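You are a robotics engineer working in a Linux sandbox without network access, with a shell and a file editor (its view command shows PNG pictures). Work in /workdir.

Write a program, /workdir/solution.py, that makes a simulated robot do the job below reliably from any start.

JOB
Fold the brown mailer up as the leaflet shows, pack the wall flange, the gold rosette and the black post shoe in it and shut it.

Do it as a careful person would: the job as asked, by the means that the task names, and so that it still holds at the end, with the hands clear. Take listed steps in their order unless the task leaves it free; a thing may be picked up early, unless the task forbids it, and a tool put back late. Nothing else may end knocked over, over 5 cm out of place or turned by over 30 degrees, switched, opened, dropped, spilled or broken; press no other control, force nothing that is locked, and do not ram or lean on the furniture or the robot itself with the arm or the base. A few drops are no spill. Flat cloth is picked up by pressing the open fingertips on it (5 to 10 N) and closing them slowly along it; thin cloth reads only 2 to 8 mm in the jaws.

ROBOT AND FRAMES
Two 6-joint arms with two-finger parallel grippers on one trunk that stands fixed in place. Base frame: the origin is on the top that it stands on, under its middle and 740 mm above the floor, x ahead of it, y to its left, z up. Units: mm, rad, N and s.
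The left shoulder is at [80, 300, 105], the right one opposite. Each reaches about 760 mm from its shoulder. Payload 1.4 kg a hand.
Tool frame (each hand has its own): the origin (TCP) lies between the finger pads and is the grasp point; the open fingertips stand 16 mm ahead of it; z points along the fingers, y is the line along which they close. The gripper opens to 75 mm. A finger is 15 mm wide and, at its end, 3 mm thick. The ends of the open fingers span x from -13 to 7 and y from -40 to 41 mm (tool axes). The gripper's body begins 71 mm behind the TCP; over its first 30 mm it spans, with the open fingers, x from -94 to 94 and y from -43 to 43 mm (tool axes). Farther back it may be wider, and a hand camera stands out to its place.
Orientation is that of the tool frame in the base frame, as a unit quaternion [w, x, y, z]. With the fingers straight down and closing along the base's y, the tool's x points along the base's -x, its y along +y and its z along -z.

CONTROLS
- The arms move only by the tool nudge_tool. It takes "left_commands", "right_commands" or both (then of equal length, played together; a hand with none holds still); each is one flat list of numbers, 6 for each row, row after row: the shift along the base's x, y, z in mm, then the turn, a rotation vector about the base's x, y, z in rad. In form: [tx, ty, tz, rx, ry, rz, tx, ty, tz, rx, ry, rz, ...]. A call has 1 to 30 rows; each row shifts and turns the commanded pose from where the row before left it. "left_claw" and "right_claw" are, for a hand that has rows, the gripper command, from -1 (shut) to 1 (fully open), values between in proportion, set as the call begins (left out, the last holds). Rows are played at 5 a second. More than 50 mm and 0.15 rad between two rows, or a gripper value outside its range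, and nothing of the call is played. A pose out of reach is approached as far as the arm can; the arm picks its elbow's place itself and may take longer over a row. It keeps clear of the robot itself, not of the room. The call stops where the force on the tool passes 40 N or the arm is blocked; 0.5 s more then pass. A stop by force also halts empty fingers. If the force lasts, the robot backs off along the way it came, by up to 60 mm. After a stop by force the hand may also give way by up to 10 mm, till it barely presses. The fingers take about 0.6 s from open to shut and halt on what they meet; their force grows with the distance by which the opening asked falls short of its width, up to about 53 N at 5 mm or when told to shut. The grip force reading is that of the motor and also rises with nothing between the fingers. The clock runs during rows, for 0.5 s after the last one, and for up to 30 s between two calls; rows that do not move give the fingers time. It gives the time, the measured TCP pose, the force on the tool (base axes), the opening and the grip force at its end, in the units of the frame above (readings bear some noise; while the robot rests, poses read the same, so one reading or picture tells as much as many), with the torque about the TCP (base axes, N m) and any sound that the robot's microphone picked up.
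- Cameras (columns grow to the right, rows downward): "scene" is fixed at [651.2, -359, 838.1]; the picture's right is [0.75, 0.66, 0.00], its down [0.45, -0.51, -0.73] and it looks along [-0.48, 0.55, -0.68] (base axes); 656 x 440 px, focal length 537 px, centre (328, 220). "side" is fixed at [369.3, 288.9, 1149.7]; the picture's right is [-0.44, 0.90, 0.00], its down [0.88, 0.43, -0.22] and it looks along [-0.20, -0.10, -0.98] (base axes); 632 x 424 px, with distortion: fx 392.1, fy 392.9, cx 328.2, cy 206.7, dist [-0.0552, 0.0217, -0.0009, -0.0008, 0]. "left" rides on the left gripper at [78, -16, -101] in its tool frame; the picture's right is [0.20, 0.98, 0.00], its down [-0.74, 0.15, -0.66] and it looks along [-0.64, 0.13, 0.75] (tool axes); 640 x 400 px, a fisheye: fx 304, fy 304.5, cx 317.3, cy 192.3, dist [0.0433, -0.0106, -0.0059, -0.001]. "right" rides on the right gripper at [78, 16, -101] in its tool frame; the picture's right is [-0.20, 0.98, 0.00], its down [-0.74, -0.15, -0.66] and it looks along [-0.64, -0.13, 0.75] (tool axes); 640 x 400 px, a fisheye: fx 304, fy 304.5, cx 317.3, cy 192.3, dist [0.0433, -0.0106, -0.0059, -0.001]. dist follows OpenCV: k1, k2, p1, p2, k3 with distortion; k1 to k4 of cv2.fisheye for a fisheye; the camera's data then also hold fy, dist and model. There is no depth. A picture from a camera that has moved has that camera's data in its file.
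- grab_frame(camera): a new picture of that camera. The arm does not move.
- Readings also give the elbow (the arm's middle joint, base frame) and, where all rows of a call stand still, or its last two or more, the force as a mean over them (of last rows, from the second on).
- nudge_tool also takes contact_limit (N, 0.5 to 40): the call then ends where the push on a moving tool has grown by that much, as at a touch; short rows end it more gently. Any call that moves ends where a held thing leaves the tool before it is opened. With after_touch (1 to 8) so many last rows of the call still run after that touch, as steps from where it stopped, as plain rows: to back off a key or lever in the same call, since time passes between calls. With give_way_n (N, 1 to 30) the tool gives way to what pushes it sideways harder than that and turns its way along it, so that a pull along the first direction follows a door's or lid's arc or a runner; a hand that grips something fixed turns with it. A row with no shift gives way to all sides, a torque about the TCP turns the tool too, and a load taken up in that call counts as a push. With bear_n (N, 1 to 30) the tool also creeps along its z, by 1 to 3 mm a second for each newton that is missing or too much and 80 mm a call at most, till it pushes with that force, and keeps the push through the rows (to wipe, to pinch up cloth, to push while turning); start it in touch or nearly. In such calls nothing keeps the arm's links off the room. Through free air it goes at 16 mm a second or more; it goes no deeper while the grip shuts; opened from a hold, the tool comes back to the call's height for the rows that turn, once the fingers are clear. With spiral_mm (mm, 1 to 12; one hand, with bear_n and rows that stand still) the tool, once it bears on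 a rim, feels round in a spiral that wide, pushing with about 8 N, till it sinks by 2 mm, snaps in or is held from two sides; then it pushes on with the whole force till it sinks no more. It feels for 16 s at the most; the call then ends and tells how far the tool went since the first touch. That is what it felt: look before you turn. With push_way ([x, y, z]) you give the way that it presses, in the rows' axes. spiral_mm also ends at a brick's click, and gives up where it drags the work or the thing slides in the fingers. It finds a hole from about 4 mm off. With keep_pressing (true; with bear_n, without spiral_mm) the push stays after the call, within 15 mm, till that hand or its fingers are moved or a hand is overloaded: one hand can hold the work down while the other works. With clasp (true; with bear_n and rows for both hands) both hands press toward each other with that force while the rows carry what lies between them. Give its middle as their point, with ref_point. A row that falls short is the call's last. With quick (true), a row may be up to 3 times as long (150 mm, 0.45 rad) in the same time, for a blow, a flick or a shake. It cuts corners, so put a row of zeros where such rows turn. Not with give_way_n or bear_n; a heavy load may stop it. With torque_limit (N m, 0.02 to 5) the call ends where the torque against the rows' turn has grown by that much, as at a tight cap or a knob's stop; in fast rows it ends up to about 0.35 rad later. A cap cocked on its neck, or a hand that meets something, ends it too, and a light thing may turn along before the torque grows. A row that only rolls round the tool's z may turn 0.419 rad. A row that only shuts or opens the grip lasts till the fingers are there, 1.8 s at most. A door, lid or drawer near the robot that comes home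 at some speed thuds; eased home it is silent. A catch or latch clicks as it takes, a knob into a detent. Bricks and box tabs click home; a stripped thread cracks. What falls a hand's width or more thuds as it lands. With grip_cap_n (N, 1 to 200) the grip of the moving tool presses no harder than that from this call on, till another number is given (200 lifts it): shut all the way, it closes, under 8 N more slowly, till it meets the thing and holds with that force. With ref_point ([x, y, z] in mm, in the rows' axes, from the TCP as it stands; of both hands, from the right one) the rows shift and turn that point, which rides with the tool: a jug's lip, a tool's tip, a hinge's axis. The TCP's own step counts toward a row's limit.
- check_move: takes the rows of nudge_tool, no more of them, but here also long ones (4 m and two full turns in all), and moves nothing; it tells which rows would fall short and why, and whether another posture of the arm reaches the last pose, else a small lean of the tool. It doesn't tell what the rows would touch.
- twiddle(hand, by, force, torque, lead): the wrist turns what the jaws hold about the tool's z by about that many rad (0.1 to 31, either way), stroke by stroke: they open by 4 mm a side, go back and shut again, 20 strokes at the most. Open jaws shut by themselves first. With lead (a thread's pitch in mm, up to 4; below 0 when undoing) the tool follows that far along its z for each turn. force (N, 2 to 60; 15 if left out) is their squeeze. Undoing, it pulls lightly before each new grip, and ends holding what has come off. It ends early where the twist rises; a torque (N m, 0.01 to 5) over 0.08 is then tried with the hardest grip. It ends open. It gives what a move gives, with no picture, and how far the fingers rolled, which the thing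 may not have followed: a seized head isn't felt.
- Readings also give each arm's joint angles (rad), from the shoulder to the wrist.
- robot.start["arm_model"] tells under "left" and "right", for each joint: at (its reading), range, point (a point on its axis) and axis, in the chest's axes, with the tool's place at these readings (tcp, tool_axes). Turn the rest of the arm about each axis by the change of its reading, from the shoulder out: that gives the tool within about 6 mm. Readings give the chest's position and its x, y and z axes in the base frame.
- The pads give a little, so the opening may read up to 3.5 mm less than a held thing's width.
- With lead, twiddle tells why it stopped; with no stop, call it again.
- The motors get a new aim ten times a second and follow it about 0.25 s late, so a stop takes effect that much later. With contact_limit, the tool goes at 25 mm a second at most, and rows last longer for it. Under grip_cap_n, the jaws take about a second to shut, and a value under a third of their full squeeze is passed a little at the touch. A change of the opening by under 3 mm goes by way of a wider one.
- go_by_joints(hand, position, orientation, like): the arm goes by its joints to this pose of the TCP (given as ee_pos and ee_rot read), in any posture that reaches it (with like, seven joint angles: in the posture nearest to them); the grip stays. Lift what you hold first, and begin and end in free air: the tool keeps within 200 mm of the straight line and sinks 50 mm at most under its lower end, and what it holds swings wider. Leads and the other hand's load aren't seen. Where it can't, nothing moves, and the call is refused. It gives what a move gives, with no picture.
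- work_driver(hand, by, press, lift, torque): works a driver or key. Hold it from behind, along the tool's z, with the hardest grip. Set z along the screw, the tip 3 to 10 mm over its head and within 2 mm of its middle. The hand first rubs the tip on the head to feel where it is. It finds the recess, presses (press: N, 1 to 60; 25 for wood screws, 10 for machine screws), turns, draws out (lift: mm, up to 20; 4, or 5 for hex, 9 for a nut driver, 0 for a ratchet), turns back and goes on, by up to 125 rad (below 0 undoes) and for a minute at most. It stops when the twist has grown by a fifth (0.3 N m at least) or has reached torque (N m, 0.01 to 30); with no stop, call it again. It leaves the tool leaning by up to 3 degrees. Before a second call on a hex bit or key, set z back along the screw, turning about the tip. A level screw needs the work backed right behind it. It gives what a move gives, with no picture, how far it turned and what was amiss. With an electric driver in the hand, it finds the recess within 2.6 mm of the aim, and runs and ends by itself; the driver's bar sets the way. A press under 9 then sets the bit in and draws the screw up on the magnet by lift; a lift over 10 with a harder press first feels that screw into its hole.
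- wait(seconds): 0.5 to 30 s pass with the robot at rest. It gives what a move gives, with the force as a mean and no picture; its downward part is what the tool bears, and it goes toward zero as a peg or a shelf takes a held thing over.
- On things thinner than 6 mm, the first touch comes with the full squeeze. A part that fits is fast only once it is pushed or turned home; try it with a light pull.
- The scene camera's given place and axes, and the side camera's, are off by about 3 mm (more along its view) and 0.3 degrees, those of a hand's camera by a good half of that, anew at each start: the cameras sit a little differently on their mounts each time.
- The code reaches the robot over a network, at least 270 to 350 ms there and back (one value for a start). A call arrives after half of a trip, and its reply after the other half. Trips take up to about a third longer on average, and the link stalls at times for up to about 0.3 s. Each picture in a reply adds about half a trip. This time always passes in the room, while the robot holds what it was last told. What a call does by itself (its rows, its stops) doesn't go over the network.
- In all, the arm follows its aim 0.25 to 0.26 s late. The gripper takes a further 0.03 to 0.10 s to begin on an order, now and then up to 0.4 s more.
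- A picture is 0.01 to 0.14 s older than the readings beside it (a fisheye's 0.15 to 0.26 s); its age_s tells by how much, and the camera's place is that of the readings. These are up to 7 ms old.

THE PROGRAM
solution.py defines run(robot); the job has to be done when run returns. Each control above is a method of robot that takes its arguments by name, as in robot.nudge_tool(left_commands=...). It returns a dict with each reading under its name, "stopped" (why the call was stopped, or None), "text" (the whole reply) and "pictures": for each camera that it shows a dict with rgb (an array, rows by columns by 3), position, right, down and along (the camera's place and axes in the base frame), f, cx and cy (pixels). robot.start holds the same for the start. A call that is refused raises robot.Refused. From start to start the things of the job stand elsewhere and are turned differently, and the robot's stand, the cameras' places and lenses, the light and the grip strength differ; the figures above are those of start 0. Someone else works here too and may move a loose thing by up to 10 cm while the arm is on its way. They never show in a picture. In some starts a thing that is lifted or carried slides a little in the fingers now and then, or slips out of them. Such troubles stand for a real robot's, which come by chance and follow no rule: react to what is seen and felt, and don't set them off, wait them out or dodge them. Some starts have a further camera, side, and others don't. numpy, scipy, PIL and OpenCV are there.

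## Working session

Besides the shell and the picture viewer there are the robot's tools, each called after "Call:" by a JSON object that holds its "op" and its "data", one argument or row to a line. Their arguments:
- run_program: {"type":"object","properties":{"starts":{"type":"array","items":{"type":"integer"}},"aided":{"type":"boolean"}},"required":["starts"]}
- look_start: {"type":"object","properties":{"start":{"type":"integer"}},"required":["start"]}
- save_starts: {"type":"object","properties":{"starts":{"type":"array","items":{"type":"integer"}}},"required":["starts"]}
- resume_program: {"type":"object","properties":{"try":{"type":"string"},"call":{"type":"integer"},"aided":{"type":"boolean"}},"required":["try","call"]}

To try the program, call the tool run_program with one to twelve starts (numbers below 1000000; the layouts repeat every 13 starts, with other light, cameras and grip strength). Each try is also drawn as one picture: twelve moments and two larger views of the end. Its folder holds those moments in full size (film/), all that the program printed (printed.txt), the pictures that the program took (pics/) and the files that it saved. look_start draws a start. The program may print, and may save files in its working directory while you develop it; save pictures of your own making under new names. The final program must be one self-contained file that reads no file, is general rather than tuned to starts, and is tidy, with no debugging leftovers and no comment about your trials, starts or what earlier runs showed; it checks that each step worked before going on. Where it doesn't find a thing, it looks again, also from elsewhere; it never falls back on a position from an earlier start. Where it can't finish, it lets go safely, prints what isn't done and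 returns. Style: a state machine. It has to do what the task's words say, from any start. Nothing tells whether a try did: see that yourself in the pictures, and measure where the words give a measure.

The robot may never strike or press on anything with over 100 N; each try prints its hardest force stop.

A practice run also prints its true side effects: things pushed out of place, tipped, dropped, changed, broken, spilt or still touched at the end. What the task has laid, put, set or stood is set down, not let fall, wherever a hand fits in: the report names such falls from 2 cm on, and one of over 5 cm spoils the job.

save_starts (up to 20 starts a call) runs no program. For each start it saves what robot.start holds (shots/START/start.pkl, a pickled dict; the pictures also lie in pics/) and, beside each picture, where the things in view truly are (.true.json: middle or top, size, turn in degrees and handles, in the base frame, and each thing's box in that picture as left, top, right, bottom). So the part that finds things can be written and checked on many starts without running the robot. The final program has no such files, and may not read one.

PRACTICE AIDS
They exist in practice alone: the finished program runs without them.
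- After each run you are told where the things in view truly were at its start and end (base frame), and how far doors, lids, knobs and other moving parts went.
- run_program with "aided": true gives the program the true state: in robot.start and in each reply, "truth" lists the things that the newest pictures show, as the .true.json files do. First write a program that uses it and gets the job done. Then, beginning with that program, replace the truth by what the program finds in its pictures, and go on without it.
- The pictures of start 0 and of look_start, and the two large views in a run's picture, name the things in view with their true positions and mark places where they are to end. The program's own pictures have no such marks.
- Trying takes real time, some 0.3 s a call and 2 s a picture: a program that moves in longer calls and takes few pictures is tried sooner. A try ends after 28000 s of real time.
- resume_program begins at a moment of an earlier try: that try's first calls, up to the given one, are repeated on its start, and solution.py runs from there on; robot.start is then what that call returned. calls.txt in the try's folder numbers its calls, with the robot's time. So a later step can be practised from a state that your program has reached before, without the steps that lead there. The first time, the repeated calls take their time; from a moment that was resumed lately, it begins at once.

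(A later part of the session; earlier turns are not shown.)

```bash
cd /workdir; cat src/m0_head.py src/m1_arm.py src/m2_mailer.py
```

```text
"""Fold a roll-end mailer, pack three fittings in it and shut it.

Lengths are in mm, angles in degrees (joint angles in rad). A pose is a 4 x 4 matrix. A hand's pose
is that of the point midway between its fingertips, with the tool's axes.
"""
import itertools
import re
from dataclasses import dataclass, field, replace

import cv2
import numpy as np
from scipy.ndimage import map_coordinates
from scipy.optimize import least_squares
from scipy.spatial.transform import Rotation

LEFT, RIGHT = "left", "right"
HANDS = (LEFT, RIGHT)
SIGN = {LEFT: 1.0, RIGHT: -1.0}
OTHER = {LEFT: RIGHT, RIGHT: LEFT}
EX, EY, EZ = np.eye(3)


class Setback(Exception):
    """A step did not go as planned; it may be tried again after a new look."""


class GiveUp(Exception):
    """The job cannot be finished."""


# ------------------------------------------------------------------------------------ geometry

def sin(angle):
    return np.sin(np.radians(angle))


def cos(angle):
    return np.cos(np.radians(angle))


def wrap(angle):
    return (angle + 180) % 360 - 180


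def vec(*values):
    return np.array(values, float)


def norm(v):
    return np.linalg.norm(v, axis=-1)


def rotation(axis, radians):
    """Rotation matrices about one unit axis, for any array of angles."""
    k = np.cross(np.eye(3), axis)
    a = np.asarray(radians, float)[..., None, None]
    return np.eye(3) + np.sin(a) * k + (1 - np.cos(a)) * (k @ k)


def rotvec(matrix):
    return Rotation.from_matrix(matrix).as_rotvec()


def frame(axes, origin):
    axes, origin = np.asarray(axes, float), np.asarray(origin, float)
    out = np.zeros(np.broadcast_shapes(axes.shape[:-2], origin.shape[:-1]) + (4, 4))
    out[..., :3, :3], out[..., :3, 3], out[..., 3, 3] = axes, origin, 1
    return out


def shift(offset):
    return frame(np.eye(3), offset)


def turn(axis, angle, about=(0, 0, 0)):
    """A turn about the line along axis through the point about."""
    r = rotation(axis, np.radians(angle))
    return frame(r, about - r @ np.asarray(about, float))


def inverse(pose):
    r = np.swapaxes(pose[..., :3, :3], -1, -2)
    return frame(r, -(r @ pose[..., :3, 3:])[..., 0])


def carry(pose, points):
    """Points (n x 3) given in a pose's axes, in the axes that the pose is given in."""
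    return points @ np.swapaxes(pose[..., :3, :3], -1, -2) + pose[..., None, :3, 3]


def on_table(place):
    """The pose of a place (x, y, yaw) on the table."""
    place = np.asarray(place, float)
    return frame(rotation(EZ, np.radians(place[..., 2])), place * (1, 1, 0))


def blend(a, b, steps):
    """Poses on the straight way from a (left out) to b."""
    t = np.arange(1, steps + 1)[:, None] / steps
    spin = Rotation.from_rotvec(t * rotvec(b[:3, :3] @ a[:3, :3].T)).as_matrix()
    return list(frame(spin @ a[:3, :3], a[:3, 3] + t * (b[:3, 3] - a[:3, 3])))


def hand_at(point, up, camera, tilt=0):
    """The hand with its fingertips at point and its wrist along up, then tilted towards its camera."""
    return frame(np.stack([camera, np.cross(camera, up), -up], 1), point) @ turn(EY, -tilt)


def cylinder_gap(points, centre, radius, top):
    out = np.hypot(points[..., 0] - centre[0], points[..., 1] - centre[1]) - radius
    over = points[..., 2] - top
    return np.hypot(np.maximum(out, 0), np.maximum(over, 0)) + np.minimum(np.maximum(out, over), 0)


def block_gap(points, pose, half):
    d = np.abs((points - pose[:3, 3]) @ pose[:3, :3]) - half
    return norm(np.maximum(d, 0)) + np.minimum(d.max(-1), 0)


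# ---------------------------------------------------------------------------------------- arms

JOINT_LOW = vec(-2.58309, -1.53589, 0.03491, -1.53589, 0.03491, -2.05949)
JOINT_HIGH = vec(3.01942, 2.05949, 3.05433, 1.53589, 3.10669, 2.05949)
STIFFNESS = vec(80, 80, 80, 10, 10, 10) * 1000          # N mm / rad
SAG = np.radians([0, 0.065, 0.065, 0.45, 0.45, 0])      # give beyond the encoders, per N m of weight
UPPER_ARM, FOREARM, WRIST = 264.0, vec(245, 0, 60), 74.0
TCP_TO_TIPS = shift((-3, 0, 16))
WRIST_TO_TIPS = vec(41, 0, 182.3)
TOOL_AXES = np.array([[0, 0, 1.0], [0, 1, 0], [-1, 0, 0]])

# Spheres (x, distance from the pad, height over the tips, radius) that fill a finger and the rest of the hand.
FINGER = np.array([(3, 4, 14, 4), (-6, 4, 14, 4), (4, 6, 26, 6.5), (-8, 6, 26, 6.5), (-20, 5, 26, 5),
                   (2, 9, 38, 9), (-15, 9, 38, 9), (-34, 7, 38, 7), (-1, 12, 52, 12), (-24, 12, 52, 12),
                   (-45, 11, 52, 11), (-62, 9, 54, 9), (-4, 15, 66, 15), (-30, 15, 66, 15), (-55, 14, 66, 14),
                   (-82, 12, 68, 12)], float)
PALM = np.array([(x, y, 86, 13) for x in (0, -27, -54, -81) for y in (-32, -11, 11, 32)]
                + [(-41, 0, d, 30) for d in (115, 145)]
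                + [(-78, 0, 106, 14), (15, -4, 131, 9), (35, -7, 131, 9), (55, -11, 130, 9), (91, -16, 122, 22)], float)
# The corners of the larger shape that the controller keeps clear of the robot itself.
GUARDED = np.array([(13, 42, -6), (3, -48, -8), (-117, 42, -106), (0, 75, -86), (-69, 72, -77), (-128, -30, -94),
                    (10, -68, -83), (-71, -83, -93), (103, -19, -146), (78, -26, -91), (-82, -16, -136),
                    (35, -16, -164), (-41, 0, -46)], float)
GUARD_RADII = np.array([16] * len(GUARDED) + [40] + [48] * 9, np.float32)      # then the wrist and the links


@dataclass
class Links:
    """Points on the joints' axes, from the shoulder out, the axes themselves and the hand's pose."""
    points: list
    axes: list
    pose: np.ndarray


def forward(hand, q):
    s = SIGN[hand]
    q = np.asarray(q, float)
    base = vec(60, 300 * s, 105) + 0 * q[..., :3]
    r1 = rotation(EZ, -s * q[..., 0])
    r2 = r1 @ rotation(EY, q[..., 1])
    r3 = r2 @ rotation(EY, q[..., 2] - np.pi / 2)
    r4 = r3 @ rotation(EY, q[..., 3])
    r5 = r4 @ rotation(EZ, s * (q[..., 4] - np.pi / 2))
    tool = r5 @ rotation(EX, -s * q[..., 5]) @ TOOL_AXES
    shoulder = base + 20 * r1[..., 0]
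    elbow = shoulder + UPPER_ARM * r2[..., 2]
    knuckle = elbow + r3 @ FOREARM
    wrist = knuckle + WRIST * r4[..., 0]
    across = r1[..., 1]
    return Links([base, shoulder, elbow, knuckle, wrist, wrist],
                 [-s * r1[..., 2], across, across, across, s * r4[..., 2], -s * r5[..., 0]],
                 frame(tool, wrist + tool @ WRIST_TO_TIPS))


def backward(hand, pose):
    """Joint angles for a pose, and by how many degrees the arm falls short of being stretched or folded."""
    s = SIGN[hand]
    tool = pose[..., :3, :3]
    d = pose[..., :3, 3] - tool @ WRIST_TO_TIPS - vec(60, 300 * s, 105)
    heading = np.arctan2(d[..., 1], d[..., 0])
    local = rotation(EZ, -heading) @ tool
    swing = np.arcsin(np.clip(local[..., 1, 2], -1, 1))
    pitch = (np.arctan2(-local[..., 2, 2], local[..., 0, 2]) + np.pi / 2) % (2 * np.pi) - np.pi / 2
    out = np.hypot(d[..., 0], d[..., 1]) - 20 - WRIST * np.cos(pitch)
    rise = d[..., 2] + WRIST * np.sin(pitch)
    fore = norm(FOREARM)
    c = (out ** 2 + rise ** 2 - UPPER_ARM ** 2 - fore ** 2) / (2 * UPPER_ARM * fore)
    bend = np.arccos(np.clip(c, -1, 1))
    q2 = np.arctan2(out, rise) - np.arctan2(fore * np.sin(bend), UPPER_ARM + fore * np.cos(bend))
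    q3 = bend + np.arctan2(FOREARM[2], FOREARM[0])
    roll = rotation(EZ, -swing) @ rotation(EY, -pitch) @ local @ TOOL_AXES.T
    q = np.stack([-s * heading, q2, q3, pitch - q2 - q3 + np.pi / 2, np.pi / 2 + s * swing,
                  -s * np.arctan2(roll[..., 2, 1], roll[..., 1, 1])], -1)
    return q, 100 * (0.93 - np.abs(c))


def joint_margin(q):
    return np.degrees(np.minimum(q - JOINT_LOW, JOINT_HIGH - q).min(-1))


def joint_torques(links, force, point):
    return np.stack([(np.cross(point - p, force) * a).sum(-1) for p, a in zip(links.points, links.axes)], -1)


def sag(hand, q):
    links = forward(hand, q)
    _, shoulder, elbow, knuckle, wrist, _ = links.points
    centre = links.pose[..., :3, 3] - 106 * links.pose[..., :3, 2]
    masses = ((1.2, (shoulder + elbow) / 2), (1.0, (elbow + knuckle) / 2), (0.45, (knuckle + wrist) / 2),
              (0.4, wrist), (0.7, centre))
    return SAG * sum(joint_torques(links, -9.81e-3 * mass * EZ, point) * (np.arange(6) <= i + 1)
                     for i, (mass, point) in enumerate(masses))


def hand_spheres(hand, opening):
    """Centres, in the hand's axes, and radii."""
    fingers = [FINGER[:, :3] * (1, s, -1) + (0, s * opening / 2, 0) for s in (1, -1)]
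    return (np.vstack(fingers + [PALM[:, :3] * (1, SIGN[hand], -1)]),
            np.concatenate([FINGER[:, 3], FINGER[:, 3], PALM[:, 3]]))


def along(a, b, fractions):
    return a[..., None, :] + (b - a)[..., None, :] * np.asarray(fractions, float)[:, None]


def arm_spheres(hand, links, opening):
    _, shoulder, elbow, knuckle, wrist, _ = links.points
    centres, radii = hand_spheres(hand, opening)
    parts = [carry(links.pose, centres), along(wrist, knuckle, (0, 0.5, 1)),
             along(knuckle, elbow, np.arange(1, 7) / 6), along(elbow, shoulder, np.arange(1, 7) / 6)]
    return np.concatenate(parts, -2), np.concatenate([radii, [38] * 3, [33] * 6, [42] * 6])


def guarded_points(hand, links):
    _, shoulder, elbow, knuckle, wrist, _ = links.points
    return np.concatenate([carry(links.pose, GUARDED * (1, SIGN[hand], 1)), wrist[..., None, :],
                           along(knuckle, elbow, np.arange(5) / 5), along(elbow, shoulder, np.arange(4) / 4)], -2)


def body_gap(hand, links):
    """How far the arm is from where the controller stops it short of the robot's own body."""
    points = guarded_points(hand, links)
    own = points[..., :len(GUARDED) + 1, :]
    shoulder, upper = links.points[1][..., None, :], (links.points[2] - links.points[1])[..., None, :]
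    t = np.clip(((own - shoulder) * upper).sum(-1, keepdims=True) / UPPER_ARM ** 2, 0, 1)
    return np.minimum.reduce([(cylinder_gap(points, (0, 0), 8, 1e4) - GUARD_RADII).min(-1),
                              cylinder_gap(points, (0, 0), 50, 85).min(-1),
                              cylinder_gap(own, (30, 300), 92, 137).min(-1),
                              cylinder_gap(own, (30, -300), 92, 137).min(-1),
                              norm(own - shoulder - t * upper).min(-1) - 47])


def arms_gap(a, b):
    """The same between the guarded points of two arms."""
    square = (a * a).sum(-1)[..., :, None] + (b * b).sum(-1)[..., None, :] - 2 * a @ np.swapaxes(b, -1, -2)
    return (np.sqrt(np.maximum(square, 0)) - GUARD_RADII - GUARD_RADII[:, None]).min((-1, -2))


class Arm:
    """One arm, with the offsets between what its motors read and where it truly is."""

    def __init__(self, hand):
        self.hand = hand
        self.offsets = np.zeros(9)      # six joints, then the mount
        self.aim = None                 # the joint angles last commanded
        self.q = None                   # the joint angles last read
        self.opening = 75.0
        self.force = np.zeros(3)

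    def links(self, q=None, offsets=None):
        q = self.q if q is None else q
        offsets = self.offsets if offsets is None else offsets
        links = forward(self.hand, q + offsets[:6] + sag(self.hand, q))
        return Links([p + offsets[6:] for p in links.points], links.axes, shift(offsets[6:]) @ links.pose)

    @property
    def pose(self):
        return self.links().pose

    def solve(self, pose):
        """Motor angles that truly bring the hand to pose, and their margin in degrees."""
        q, slack = backward(self.hand, shift(-self.offsets[6:]) @ pose)
        q = q - self.offsets[:6] - sag(self.hand, q)
        return q, np.minimum(slack, joint_margin(q))


# -------------------------------------------------------------------------------------- mailer
# The mailer's own axes: the origin is under the middle of its base, y points to the lid, z up.

CARD = 3.0


@dataclass
class Panel:
    """A convex piece of the blank, hinged to its parent; out points from the hinge across the piece."""
    parent: str
    hinge: np.ndarray
    out: np.ndarray
    outline: np.ndarray

    def __post_init__(self):
        self.hinge, self.out = vec(*self.hinge, CARD / 2), vec(*self.out, 0)
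        self.axis = np.cross(self.out, EZ)
        ring = np.array(self.outline, float)
        edges = np.roll(ring, -1, 0) - ring
        if (ring[:, 0] * edges[:, 1] - ring[:, 1] * edges[:, 0]).sum() < 0:
            ring = ring[::-1]
            edges = np.roll(ring, -1, 0) - ring
        self.outline = ring
        self.normals = edges[:, ::-1] * (1, -1) / norm(edges)[:, None]
        self.reach = (self.normals * ring).sum(1)

    def beyond(self, points):
        """How far points of the flat blank lie outside the outline."""
        return (points[..., :2] @ self.normals.T - self.reach).max(-1)


def cut_blank():
    def strip(half, near, far):
        return [(-half, near), (half, near), (half, far), (-half, far)]

    tuck = [(82.5, 237.3), (82.5, 281), (79.8, 291), (72.5, 298.3), (62.5, 301)]
    panels = {"base": Panel("", (0, 0), (0, 1), strip(98.2, -56.5, 56.5)),
              "front": Panel("base", (0, -56.5), (0, -1), strip(95, -56.5, -127)),
              "back": Panel("base", (0, 56.5), (0, 1), strip(95, 56.5, 127.5)),
              "lid": Panel("back", (0, 127.5), (0, 1), strip(87, 127.5, 237.3)),
              "tuck": Panel("lid", (0, 237.3), (0, 1), tuck + [(-x, y) for x, y in tuck[::-1]])}
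    ear = np.array([(95, 59.5), (143, 59.5), (147, 63), (147, 108.5), (123, 123.5), (95, 125.5)])
    wing = np.array([(87, 130.5), (97, 132), (108, 136.5), (120, 144), (127, 150), (140, 165), (149, 177.5),
                     (149, 208), (87, 229.5)])
    for s in (1, -1):
        def side(parent, near, far, half_near, half_far):
            return Panel(parent, (s * near, 0), (s, 0), [(s * near, -half_near), (s * far, -half_far),
                                                         (s * far, half_far), (s * near, half_near)])

        panels["front ear", s] = Panel("front", (s * 95, -86), (s, 0), ear * (s, -1))
        panels["back ear", s] = Panel("back", (s * 95, 86), (s, 0), ear * (s, 1))
        panels["wing", s] = Panel("lid", (s * 87, 193), (s, 0), wing * (s, 1))
        panels["outer", s] = side("base", 98.2, 169.2, 57.5, 57.5)
        panels["top", s] = side(("outer", s), 169.2, 176, 53, 53)
        panels["inner", s] = side(("top", s), 176, 245, 53, 48)
    return panels


PANELS = cut_blank()
HINGES = [name for name in PANELS if name != "base"]


def unfold(angles):
    """For each panel, the pose that takes it from the flat blank to where these hinge angles put it."""
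    poses = {"base": np.eye(4)}
    for name in HINGES:
        panel = PANELS[name]
        poses[name] = poses[panel.parent] @ turn(panel.axis, angles[name], panel.hinge)
    return poses


def card_gap(angles, centres, radii, skip=()):
    """The least gap between spheres, given in the mailer's axes, and its panels."""
    gap = np.full(centres.shape[:-2], 1e3)
    for name, pose in unfold(angles).items():
        if name not in skip:
            local = (centres - pose[:3, 3]) @ pose[:3, :3]
            apart = np.hypot(np.maximum(PANELS[name].beyond(local), 0), local[..., 2] - CARD / 2)
            gap = np.minimum(gap, (apart - radii).min(-1) - CARD / 2)
    return gap


def card_points(angles):
    """Points along all edges of the mailer, in its own axes."""
    points = []
    for name, pose in unfold(angles).items():
        ring = PANELS[name].outline
        for a, b in zip(ring, np.roll(ring, -1, 0)):
            n = int(norm(b - a) // 45) + 1
            points.append(carry(pose, along(vec(*a, CARD / 2), vec(*b, CARD / 2), np.arange(n) / n)))
    return np.vstack(points)


def set_after(held):
    """The angle to which a crease springs back after being held at an angle."""
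    return 0.63 * (held - 8)


def held_for(rest):
    return rest / 0.63 + 8
```

```bash
cd /workdir; cat src/m4_plan.py src/m5_body.py
```

```text
# ------------------------------------------------------------------------------------ planning

AMPLE = 25.0        # a margin (mm) beyond which more is no better
BASE_X = (40.0, 292.0)          # the mailer's base is kept within this, well on the table


@dataclass
class World:
    """What is known of the things of the job."""
    place: np.ndarray = None                    # the mailer's x, y and yaw
    angles: dict = field(default_factory=lambda: dict.fromkeys(HINGES, 0.0))
    board: np.ndarray = None                    # the board's pose, if it has been seen
    free_x: tuple = (-190.0, 436.0)             # no leaflet stands between these

    @property
    def pose(self):
        return on_table(self.place)

    def having(self, changes):
        return {**self.angles, **changes}

    def room_gap(self, points):
        """The gap between points and the things round the free middle of the table."""
        x, z = points[..., 0], points[..., 2]
        gap = 0.85 * (np.minimum(self.free_x[1] - x, x - self.free_x[0]) + 0.55 * z)
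        if self.board is not None:
            gap = np.minimum(gap, block_gap(points, self.board, vec(55, 130, 33)))
        return gap

    def head_room(self, places, angles):
        """How far the raised parts of the mailer, folded like this, are from everything at each of these places."""
        points = card_points(angles)
        points = carry(on_table(places), points[points[:, 2] > min(12, points[:, 2].max() - 1)])
        gaps = [cylinder_gap(points, centre, radius, top) for centre, radius, top in
                (((0, 0), 20, 1e4), ((0, 0), 48, 85), ((40, 300), 80, 250), ((40, -300), 80, 250))]
        return np.minimum.reduce(gaps + [self.room_gap(points) + 5]).min(-1)

    def standing_room(self, places):
        """How freely the mailer stands at each of these places."""
        support = np.vstack([PANELS["base"].outline, (0, 56 + 50 * (self.angles["back"] < 30))])
        base = carry(on_table(places), np.c_[support, np.zeros(5)])[..., 0]
        return np.minimum.reduce([self.head_room(places, self.angles),
                                  self.room_gap(carry(on_table(places), card_points(self.angles))).min(-1) + 5,
                                  np.minimum(BASE_X[1] - base, base - BASE_X[0]).min(-1) + AMPLE])


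@dataclass
class Stroke:
    """One hand's way of doing its share of a step: the key poses, in the mailer's axes."""
    hand: str
    poses: np.ndarray
    merit: float            # the margin to the card and the table, less what speaks against this way
    how: dict


def stroke(hand, keys, touched=(), penalty=0.0, **how):
    """keys: the hand's pose, its opening and the hinge angles at some moments of the stroke."""
    gap = AMPLE
    for pose, opening, angles in keys:
        centres, radii = hand_spheres(hand, opening)
        centres, n = carry(pose, centres), 2 * len(FINGER)
        gap = min(gap, 12 + 2 * card_gap(angles, centres[:n], radii[:n], touched),
                  8 + card_gap(angles, centres[n:], radii[n:]), 12 + 2 * (centres[:, 2] - radii).min())
    return Stroke(hand, np.array([key[0] for key in keys]), gap - penalty, how)


@dataclass
class Step:
    """Something to be done to the mailer: run(job, *strokes) does it, with one stroke out of each role."""
    name: str
    run: callable
    roles: list
    sweep: list             # hinge angles that the mailer goes through
    worth: float = 0.0
    outcome: dict = None    # the hinge angles with which the mailer must then get on to the station
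    station: tuple = None


class Planner:
    def __init__(self, arms, world):
        self.arms, self.world = arms, world
        self.shunned = []       # hands and last poses of strokes that have failed

    def margins(self, way, places):
        """The arm's least margin over a stroke at each place, and its guarded points where that is above zero."""
        margin = np.full(len(places), -99.0)
        poses = on_table(places)[:, None] @ way.poses
        q, slack = backward(way.hand, poses)
        near = np.flatnonzero(np.minimum(slack, joint_margin(q)).min(-1) > -4)
        q, slack = self.arms[way.hand].solve(poses[near])
        links = forward(way.hand, q)
        if "press" in way.how:
            q = q + joint_torques(links, -np.outer(way.how["press"], EZ), links.pose[..., :3, 3]) / STIFFNESS
            links, slack = forward(way.hand, q), np.minimum(slack, joint_margin(q))
        points = guarded_points(way.hand, links)
        margin[near] = np.minimum.reduce([3 * slack, body_gap(way.hand, links),
                                          self.world.room_gap(points).min(-1) + 10]).min(-1)
        for hand, pose in self.shunned:
            if hand == way.hand:
                alike = norm((poses[:, -1] - pose)[:, :3].reshape(-1, 12) * np.tile((150, 150, 150, 1), 3)) < 35
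                margin[alike] = np.minimum(margin[alike], AMPLE) - 8
        return margin, dict(zip(near, points.astype(np.float32)))

    def rate(self, roles, places):
        """For each place of the mailer, the best score and the strokes that reach it: a worker's, then a holder's."""
        scores, points, ways = [], [], []
        for role in roles:
            ways.append([way for way in role if way.merit > 0])
            rated = [self.margins(way, places) for way in ways[-1]]
            points.append([p for _, p in rated])
            scores.append(np.array([np.minimum(np.minimum(m, AMPLE), way.merit) + 0.1 * way.merit + 0.02 * np.minimum(m, 60)
                                    for way, (m, _) in zip(ways[-1], rated)]).reshape(-1, len(places)))
        best, chosen = np.zeros(len(places)), [None] * len(places)
        if not all(ways):
            return best, chosen
        for i in np.flatnonzero(np.min([score.max(0) for score in scores], 0) > 0):
            ranks = [[k for k in np.argsort(-score[:, i]) if score[k, i] > 0] for score in scores]
            for k in ranks[0][:12]:
                own = scores[0][k, i]
                if own <= best[i]:
                    break
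                if len(roles) == 1:
                    best[i], chosen[i] = own, [ways[0][k]]
                    continue
                helpers = [m for m in ranks[1] if ways[1][m].hand != ways[0][k].hand][:30]
                if helpers:
                    worker, holders = points[0][k][i], np.array([points[1][m][i][-1:] for m in helpers])
                    uncrossed = SIGN[ways[0][k].hand] * (worker[..., 0, 1] - holders[..., 0, 1]) - 50
                    apart = np.minimum(arms_gap(worker, holders), uncrossed).min(-1)
                    team = np.minimum(np.minimum(own, scores[1][helpers, i]), apart) + 0.01 * np.minimum(apart, 80)
                    if team.max() > best[i]:
                        best[i], chosen[i] = team.max(), [ways[0][k], ways[1][helpers[team.argmax()]]]
        return best, chosen

    def choose(self, steps, slide=True):
        """The best of these steps at the best place: its value, the step, its strokes and the slides that lead there."""
        floor = Floor(self, sliding_holds(self.world) if slide else [])
        cells = np.argwhere((floor.effort < 1e5) & ((floor.room > 5) | (floor.effort == 0)))
        best, onward = (-np.inf, None, None, []), {}
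        for step in steps:
            effort = floor.effort + 25 * (floor.effort > 0)
            if step.station is not None:
                key = tuple(step.outcome.values())
                if key not in onward:
                    later = replace(self.world, angles=step.outcome)
                    onward[key] = np.minimum(Floor(Planner(self.arms, later), sliding_holds(later), step.station).effort, 250)
                effort = effort + onward[key]
            effort = effort[tuple(cells.T)]
            for batch in np.array_split(np.argsort(effort), len(cells) // 250 + 1):
                batch = batch[22 + step.worth - 0.08 * effort[batch] > best[0]]
                places = floor.grid[tuple(cells[batch].T)]
                room = np.min([self.world.head_room(places, angles) for angles in step.sweep], 0)
                batch, places, room = batch[room > 3], places[room > 3], room[room > 3]
                if len(batch):
                    scores, chosen = self.rate(step.roles, places)
                    scores = np.minimum(scores, room + 10)
                    values = np.where(scores > 5, np.minimum(scores, 20 + scores / 15) + step.worth - 0.08 * effort[batch], -np.inf)
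                    if values.max() > best[0]:
                        best = (values.max(), step, chosen[values.argmax()], floor.legs(tuple(cells[batch[values.argmax()]])))
        return best

    def free_margin(self, hand, q, card=True):
        """The margin of the arm at these joint angles to everything that it should not touch."""
        arm, other = self.arms[hand], self.arms[OTHER[hand]]
        read = forward(hand, q)
        centres, radii = arm_spheres(hand, arm.links(q), arm.opening)
        gaps = [3 * joint_margin(q) + 5, body_gap(hand, read) + 5,
                arms_gap(guarded_points(hand, read), guarded_points(other.hand, forward(other.hand, other.q))) + 5,
                (self.world.room_gap(centres) - radii).min(-1), (centres[..., 2] - radii).min(-1) - 15]
        if card and self.world.place is not None:
            local = (centres - self.world.pose[:3, 3]) @ self.world.pose[:3, :3]
            gaps.append(card_gap(self.world.angles, local, radii) - 8)
        return np.minimum.reduce(gaps)

    def route(self, hand, goal):
        """Joint angles to pass through on a free way to goal."""
        start = self.arms[hand].q
        ends = np.minimum(self.free_margin(hand, np.array([start, goal])) - 2, AMPLE)

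        def rating(stops):
            legs = np.concatenate([along(a, b, np.arange(1, 15) / 14) for a, b in zip(stops, stops[1:])], -2)
            travelled = np.cumsum(norm(np.diff(legs, axis=-2, prepend=start + 0 * legs[..., :1, :]) * vec(3, 3, 3, 2, 2, 1)), -1)
            wanted = np.minimum(np.minimum(ends[0] + 30 * travelled, ends[1] + 30 * (travelled[..., -1:] - travelled)), 18)
            return np.minimum((self.free_margin(hand, legs) - wanted).min(-1), 0) - travelled[..., -1]

        rng = np.random.default_rng(0)
        best, stops = rating([start, goal]), []
        direct = norm((goal - start) * vec(3, 3, 3, 2, 2, 1))
        for spread in (0.15, 0.3, 0.5, 0.2, 0.1):
            if best > -1.3 * direct - 1.5:
                break
            centre = stops or [start + (goal - start) / 3, goal - (goal - start) / 3]
            vias = [c + rng.normal(0, spread, (120, 6)) for c in centre]
            ratings = rating([start + 0 * vias[0], *vias, goal + 0 * vias[0]])
            if ratings.max() > best:
                best, stops = ratings.max(), [via[ratings.argmax()] for via in vias]
        return stops + [goal]


class Floor:
    """The places to which the mailer can be slid by the given holds, and the effort of getting there from origin."""
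    REGRIP = 14.0

    def __init__(self, planner, holds, origin=None):
        world = planner.world
        spans = ((100, 270, 18), (-330, 330, 33), (0, 0, 0))
        axes = [now + step * np.arange(min(np.ceil((low - now) / step), 0), max((high - now) // step, 0) + 1)
                for now, (low, high, step) in zip(world.place[:2], spans)] + [world.place[2] + 12.0 * np.arange(30)]
        self.grid = np.stack(np.meshgrid(*axes, indexing="ij"), -1)
        self.holds = [hold for hold in holds if hold.merit > 0]
        places = self.grid.reshape(-1, 3)
        self.room = world.standing_room(places).reshape(self.grid.shape[:3])
        off = self.grid - (world.place if origin is None else origin)
        off = norm(off[..., :2]) + np.abs(wrap(off[..., 2])) + (0 if origin is None else 100 * (self.room < 5))
        self.start = np.unravel_index(off.argmin(), off.shape)
        free = np.flatnonzero(self.room > min(4, self.room[self.start] - 1))
        margin = np.full((len(self.holds), len(places)), -99.0)
        for row, hold in zip(margin, self.holds):
            row[free] = np.minimum(planner.margins(hold, places[free])[0], hold.merit + 8)
        margin = margin.reshape(-1, *self.room.shape)
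        self.toll = np.where(margin > 3, 0.4 * np.maximum(20 - margin, 0) + 0.3 * np.maximum(15 - self.room, 0), 1e6)
        self.moves = [(m, norm(vec(*m) * (0.5, 0.9, 1))) for m in itertools.product((-1, 0, 1), repeat=3) if any(m)]
        self.cost = np.full(margin.shape, 1e6)
        self.effort = np.full(self.room.shape, 1e6)
        self.effort[self.start] = 0
        for _ in range(120):
            cost = np.minimum(self.cost, self.effort + self.REGRIP + 3 * self.toll)
            padded = np.pad(np.pad(cost, ((0, 0), (1, 1), (1, 1), (0, 0)), constant_values=1e6), ((0, 0),) * 3 + ((1, 1),), "wrap")
            for (i, j, k), length in self.moves:
                beside = padded[:, 1 + i:, 1 + j:, 1 + k:][:, :cost.shape[1], :cost.shape[2], :cost.shape[3]]
                cost = np.minimum(cost, beside + length + self.toll)
            if not self.holds or (cost >= self.cost).all():
                break
            self.cost, self.effort = cost, np.minimum(self.effort, cost.min(0))

    def legs(self, goal):
        """The holds, each with its list of places, that take the mailer to the grid's cell goal."""
        legs, cell = [], goal
        while cell != self.start:
            h = self.cost[(slice(None), *cell)].argmin()
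            cost, path = self.cost[h], [cell]
            while cost[cell] < self.effort[cell] + self.REGRIP + 3 * self.toll[h][cell] - 1e-6:
                cells = [((cell[0] + i, cell[1] + j, (cell[2] + k) % cost.shape[2]), length) for (i, j, k), length in self.moves
                         if 0 <= cell[0] + i < cost.shape[0] and 0 <= cell[1] + j < cost.shape[1]]
                cell = min(cells, key=lambda c: cost[c[0]] + c[1])[0]
                path.insert(0, cell)
            legs.insert(0, (self.holds[h], np.array([self.grid[c] for c in path])))
        return legs


# -------------------------------------------------------------------------------------- motion

@dataclass
class Push:
    """A pose to be kept while the hand pushes with a force, at the fingertip offset along its y."""
    pose: np.ndarray
    force: np.ndarray
    offset: float = 0.0


class Body:
    """Moves the arms through true poses and keeps their readings."""

    def __init__(self, robot, world):
        self.robot = robot
        self.arms = {hand: Arm(hand) for hand in HANDS}
        self.planner = Planner(self.arms, world)
        self.reply = None
        self.read(robot.start)
        for arm in self.arms.values():
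            arm.aim = arm.q

    def read(self, reply):
        self.reply = reply
        for hand, arm in self.arms.items():
            w, x, y, z = reply[hand + "_ee_rot"]
            tcp = frame(Rotation.from_quat([x, y, z, w]).as_matrix(), reply[hand + "_ee_pos"])
            arm.q = backward(hand, tcp @ TCP_TO_TIPS)[0]
            arm.opening = reply[hand + "_gripper_width"]
            arm.force = np.array(reply[hand + "_ft_force"])

    def wait(self, seconds):
        self.read(self.robot.wait(seconds=seconds))

    def aim_for(self, hand, target):
        """The soft joints push as hard as their aim lies beyond where they are."""
        pose = target.pose if isinstance(target, Push) else target
        q, margin = self.arms[hand].solve(pose)
        if margin < -4:
            raise Setback("a pose is out of reach")
        if isinstance(target, Push):
            links = self.arms[hand].links(q)
            q = q + joint_torques(links, target.force, pose[:3, 3] + target.offset * pose[:3, 1]) / STIFFNESS
        return np.clip(q, JOINT_LOW + 0.003, JOINT_HIGH - 0.003)

    def play(self, aims, openings=None, step=45.0, loaded=False, **options):
        """Take the arms through lists of joint angles; tells whether they got through.

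        The controller also stops where something leaves the fingers; unless they are loaded, that is no reason to."""
        count = max(len(path) for path in aims.values())
        paths = {h: np.array([self.arms[h].aim, *path] + [path[-1]] * (count - len(path))) for h, path in aims.items()}
        rows = {h: [path[0]] for h, path in paths.items()}
        for i in range(count):
            for parts in itertools.count(1):
                legs = {h: along(path[i], path[i + 1], np.arange(parts + 1) / parts) for h, path in paths.items()}
                steps = np.vstack([self.commands(h, leg) for h, leg in legs.items()])
                if norm(steps[:, :3]).max() < step and norm(steps[:, 3:]).max() < 0.14 * min(1, 0.3 + step / 45):
                    break
            for h, leg in legs.items():
                rows[h] += list(leg[1:])
        for first in range(0, len(rows[next(iter(rows))]) - 1, 30):
            call = dict(options)
            for h, path in rows.items():
                part = np.array(path[first:first + 31])
                call[h + "_commands"] = self.commands(h, part).ravel().tolist()
                self.arms[h].aim = part[-1]
                if openings and h in openings:
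                    call[h + "_claw"] = float(np.clip(openings[h] / 37.5 - 1, -1, 1))
            self.read(self.robot.nudge_tool(**call))
            stopped = self.reply["stopped"]
            if stopped:
                for h in rows:
                    self.arms[h].aim = self.arms[h].q
                row = re.search(r"row (\d+)", stopped)
                if loaded or "left the tool" not in stopped or not row:
                    return False
                rest = {h: path[min(first + int(row[1]), len(path) - 1):] for h, path in rows.items()}
                return self.play(rest, None, step, **options)
            if any("out of reach" in key for key in self.reply):
                return False
        return True

    @staticmethod
    def commands(hand, q):
        tcp = forward(hand, q).pose @ inverse(TCP_TO_TIPS)
        spin = rotvec(tcp[1:, :3, :3] @ np.swapaxes(tcp[:-1, :3, :3], 1, 2))
        return np.hstack([np.diff(tcp[:, :3, 3], axis=0), spin])

    def move_both(self, targets, openings=None, **options):
        aims = {hand: [self.aim_for(hand, t) for t in path] for hand, path in targets.items()}
        if not self.play(aims, openings, **options):
            raise Setback("a move was stopped")

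    def move(self, hand, *targets, opening=None, **options):
        self.move_both({hand: targets}, None if opening is None else {hand: opening}, **options)

    def grip(self, openings, force=60):
        """Set the fingers of the hands named and give them time; returns nothing, the arms hold the openings."""
        self.play({hand: [self.arms[hand].aim] * 3 for hand in openings}, openings, grip_cap_n=force)

    def squeeze(self, hand, force=60):
        """Shut the fingers on what is between them, and once more if the motor does not take up the force."""
        self.grip({hand: 0}, force)
        if self.reply[hand + "_grip_force"] < 0.6 * min(force, 45):
            self.grip({hand: self.arms[hand].opening + 4}, force)
            self.grip({hand: 0}, force)

    def touch_down(self, hand, pose):
        """Lower the fingertips lightly onto what is expected at pose; returns how much higher they came to rest."""
        self.move(hand, raised(pose, 8), raised(pose, -7), step=12)
        return self.arms[hand].pose[2, 3] - pose[2, 3] - 0.5

    def travel(self, hand, pose, opening=None):
        """Go round whatever is in the way to a pose in free air."""
        arm, goal = self.arms[hand], self.aim_for(hand, pose)
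        if not self.play({hand: self.planner.route(hand, goal)}, None if opening is None else {hand: opening}):
            raise Setback("the arm was stopped on its way")
        if np.abs(arm.q - goal).max() > 0.022:       # an earlier stop has shifted the aim
            arm.aim = arm.q
            self.play({hand: [goal]})

    def can_reach(self, hand, targets):
        """Asks the controller whether it would take the arm through these targets."""
        aims = np.array([self.arms[hand].aim] + [self.aim_for(hand, target) for target in targets])
        return "fall short" not in self.robot.check_move(**{hand + "_commands": self.commands(hand, aims).ravel().tolist()})["text"]

    def park(self, hand):
        heading = vec(cos(28), SIGN[hand] * sin(28), 0)
        rest = hand_at(vec(60, 300 * SIGN[hand], 150) + 300 * heading, EZ, -heading, 25)
        if norm(self.arms[hand].pose[:3, 3] - rest[:3, 3]) > 40:
            self.travel(hand, rest)
```

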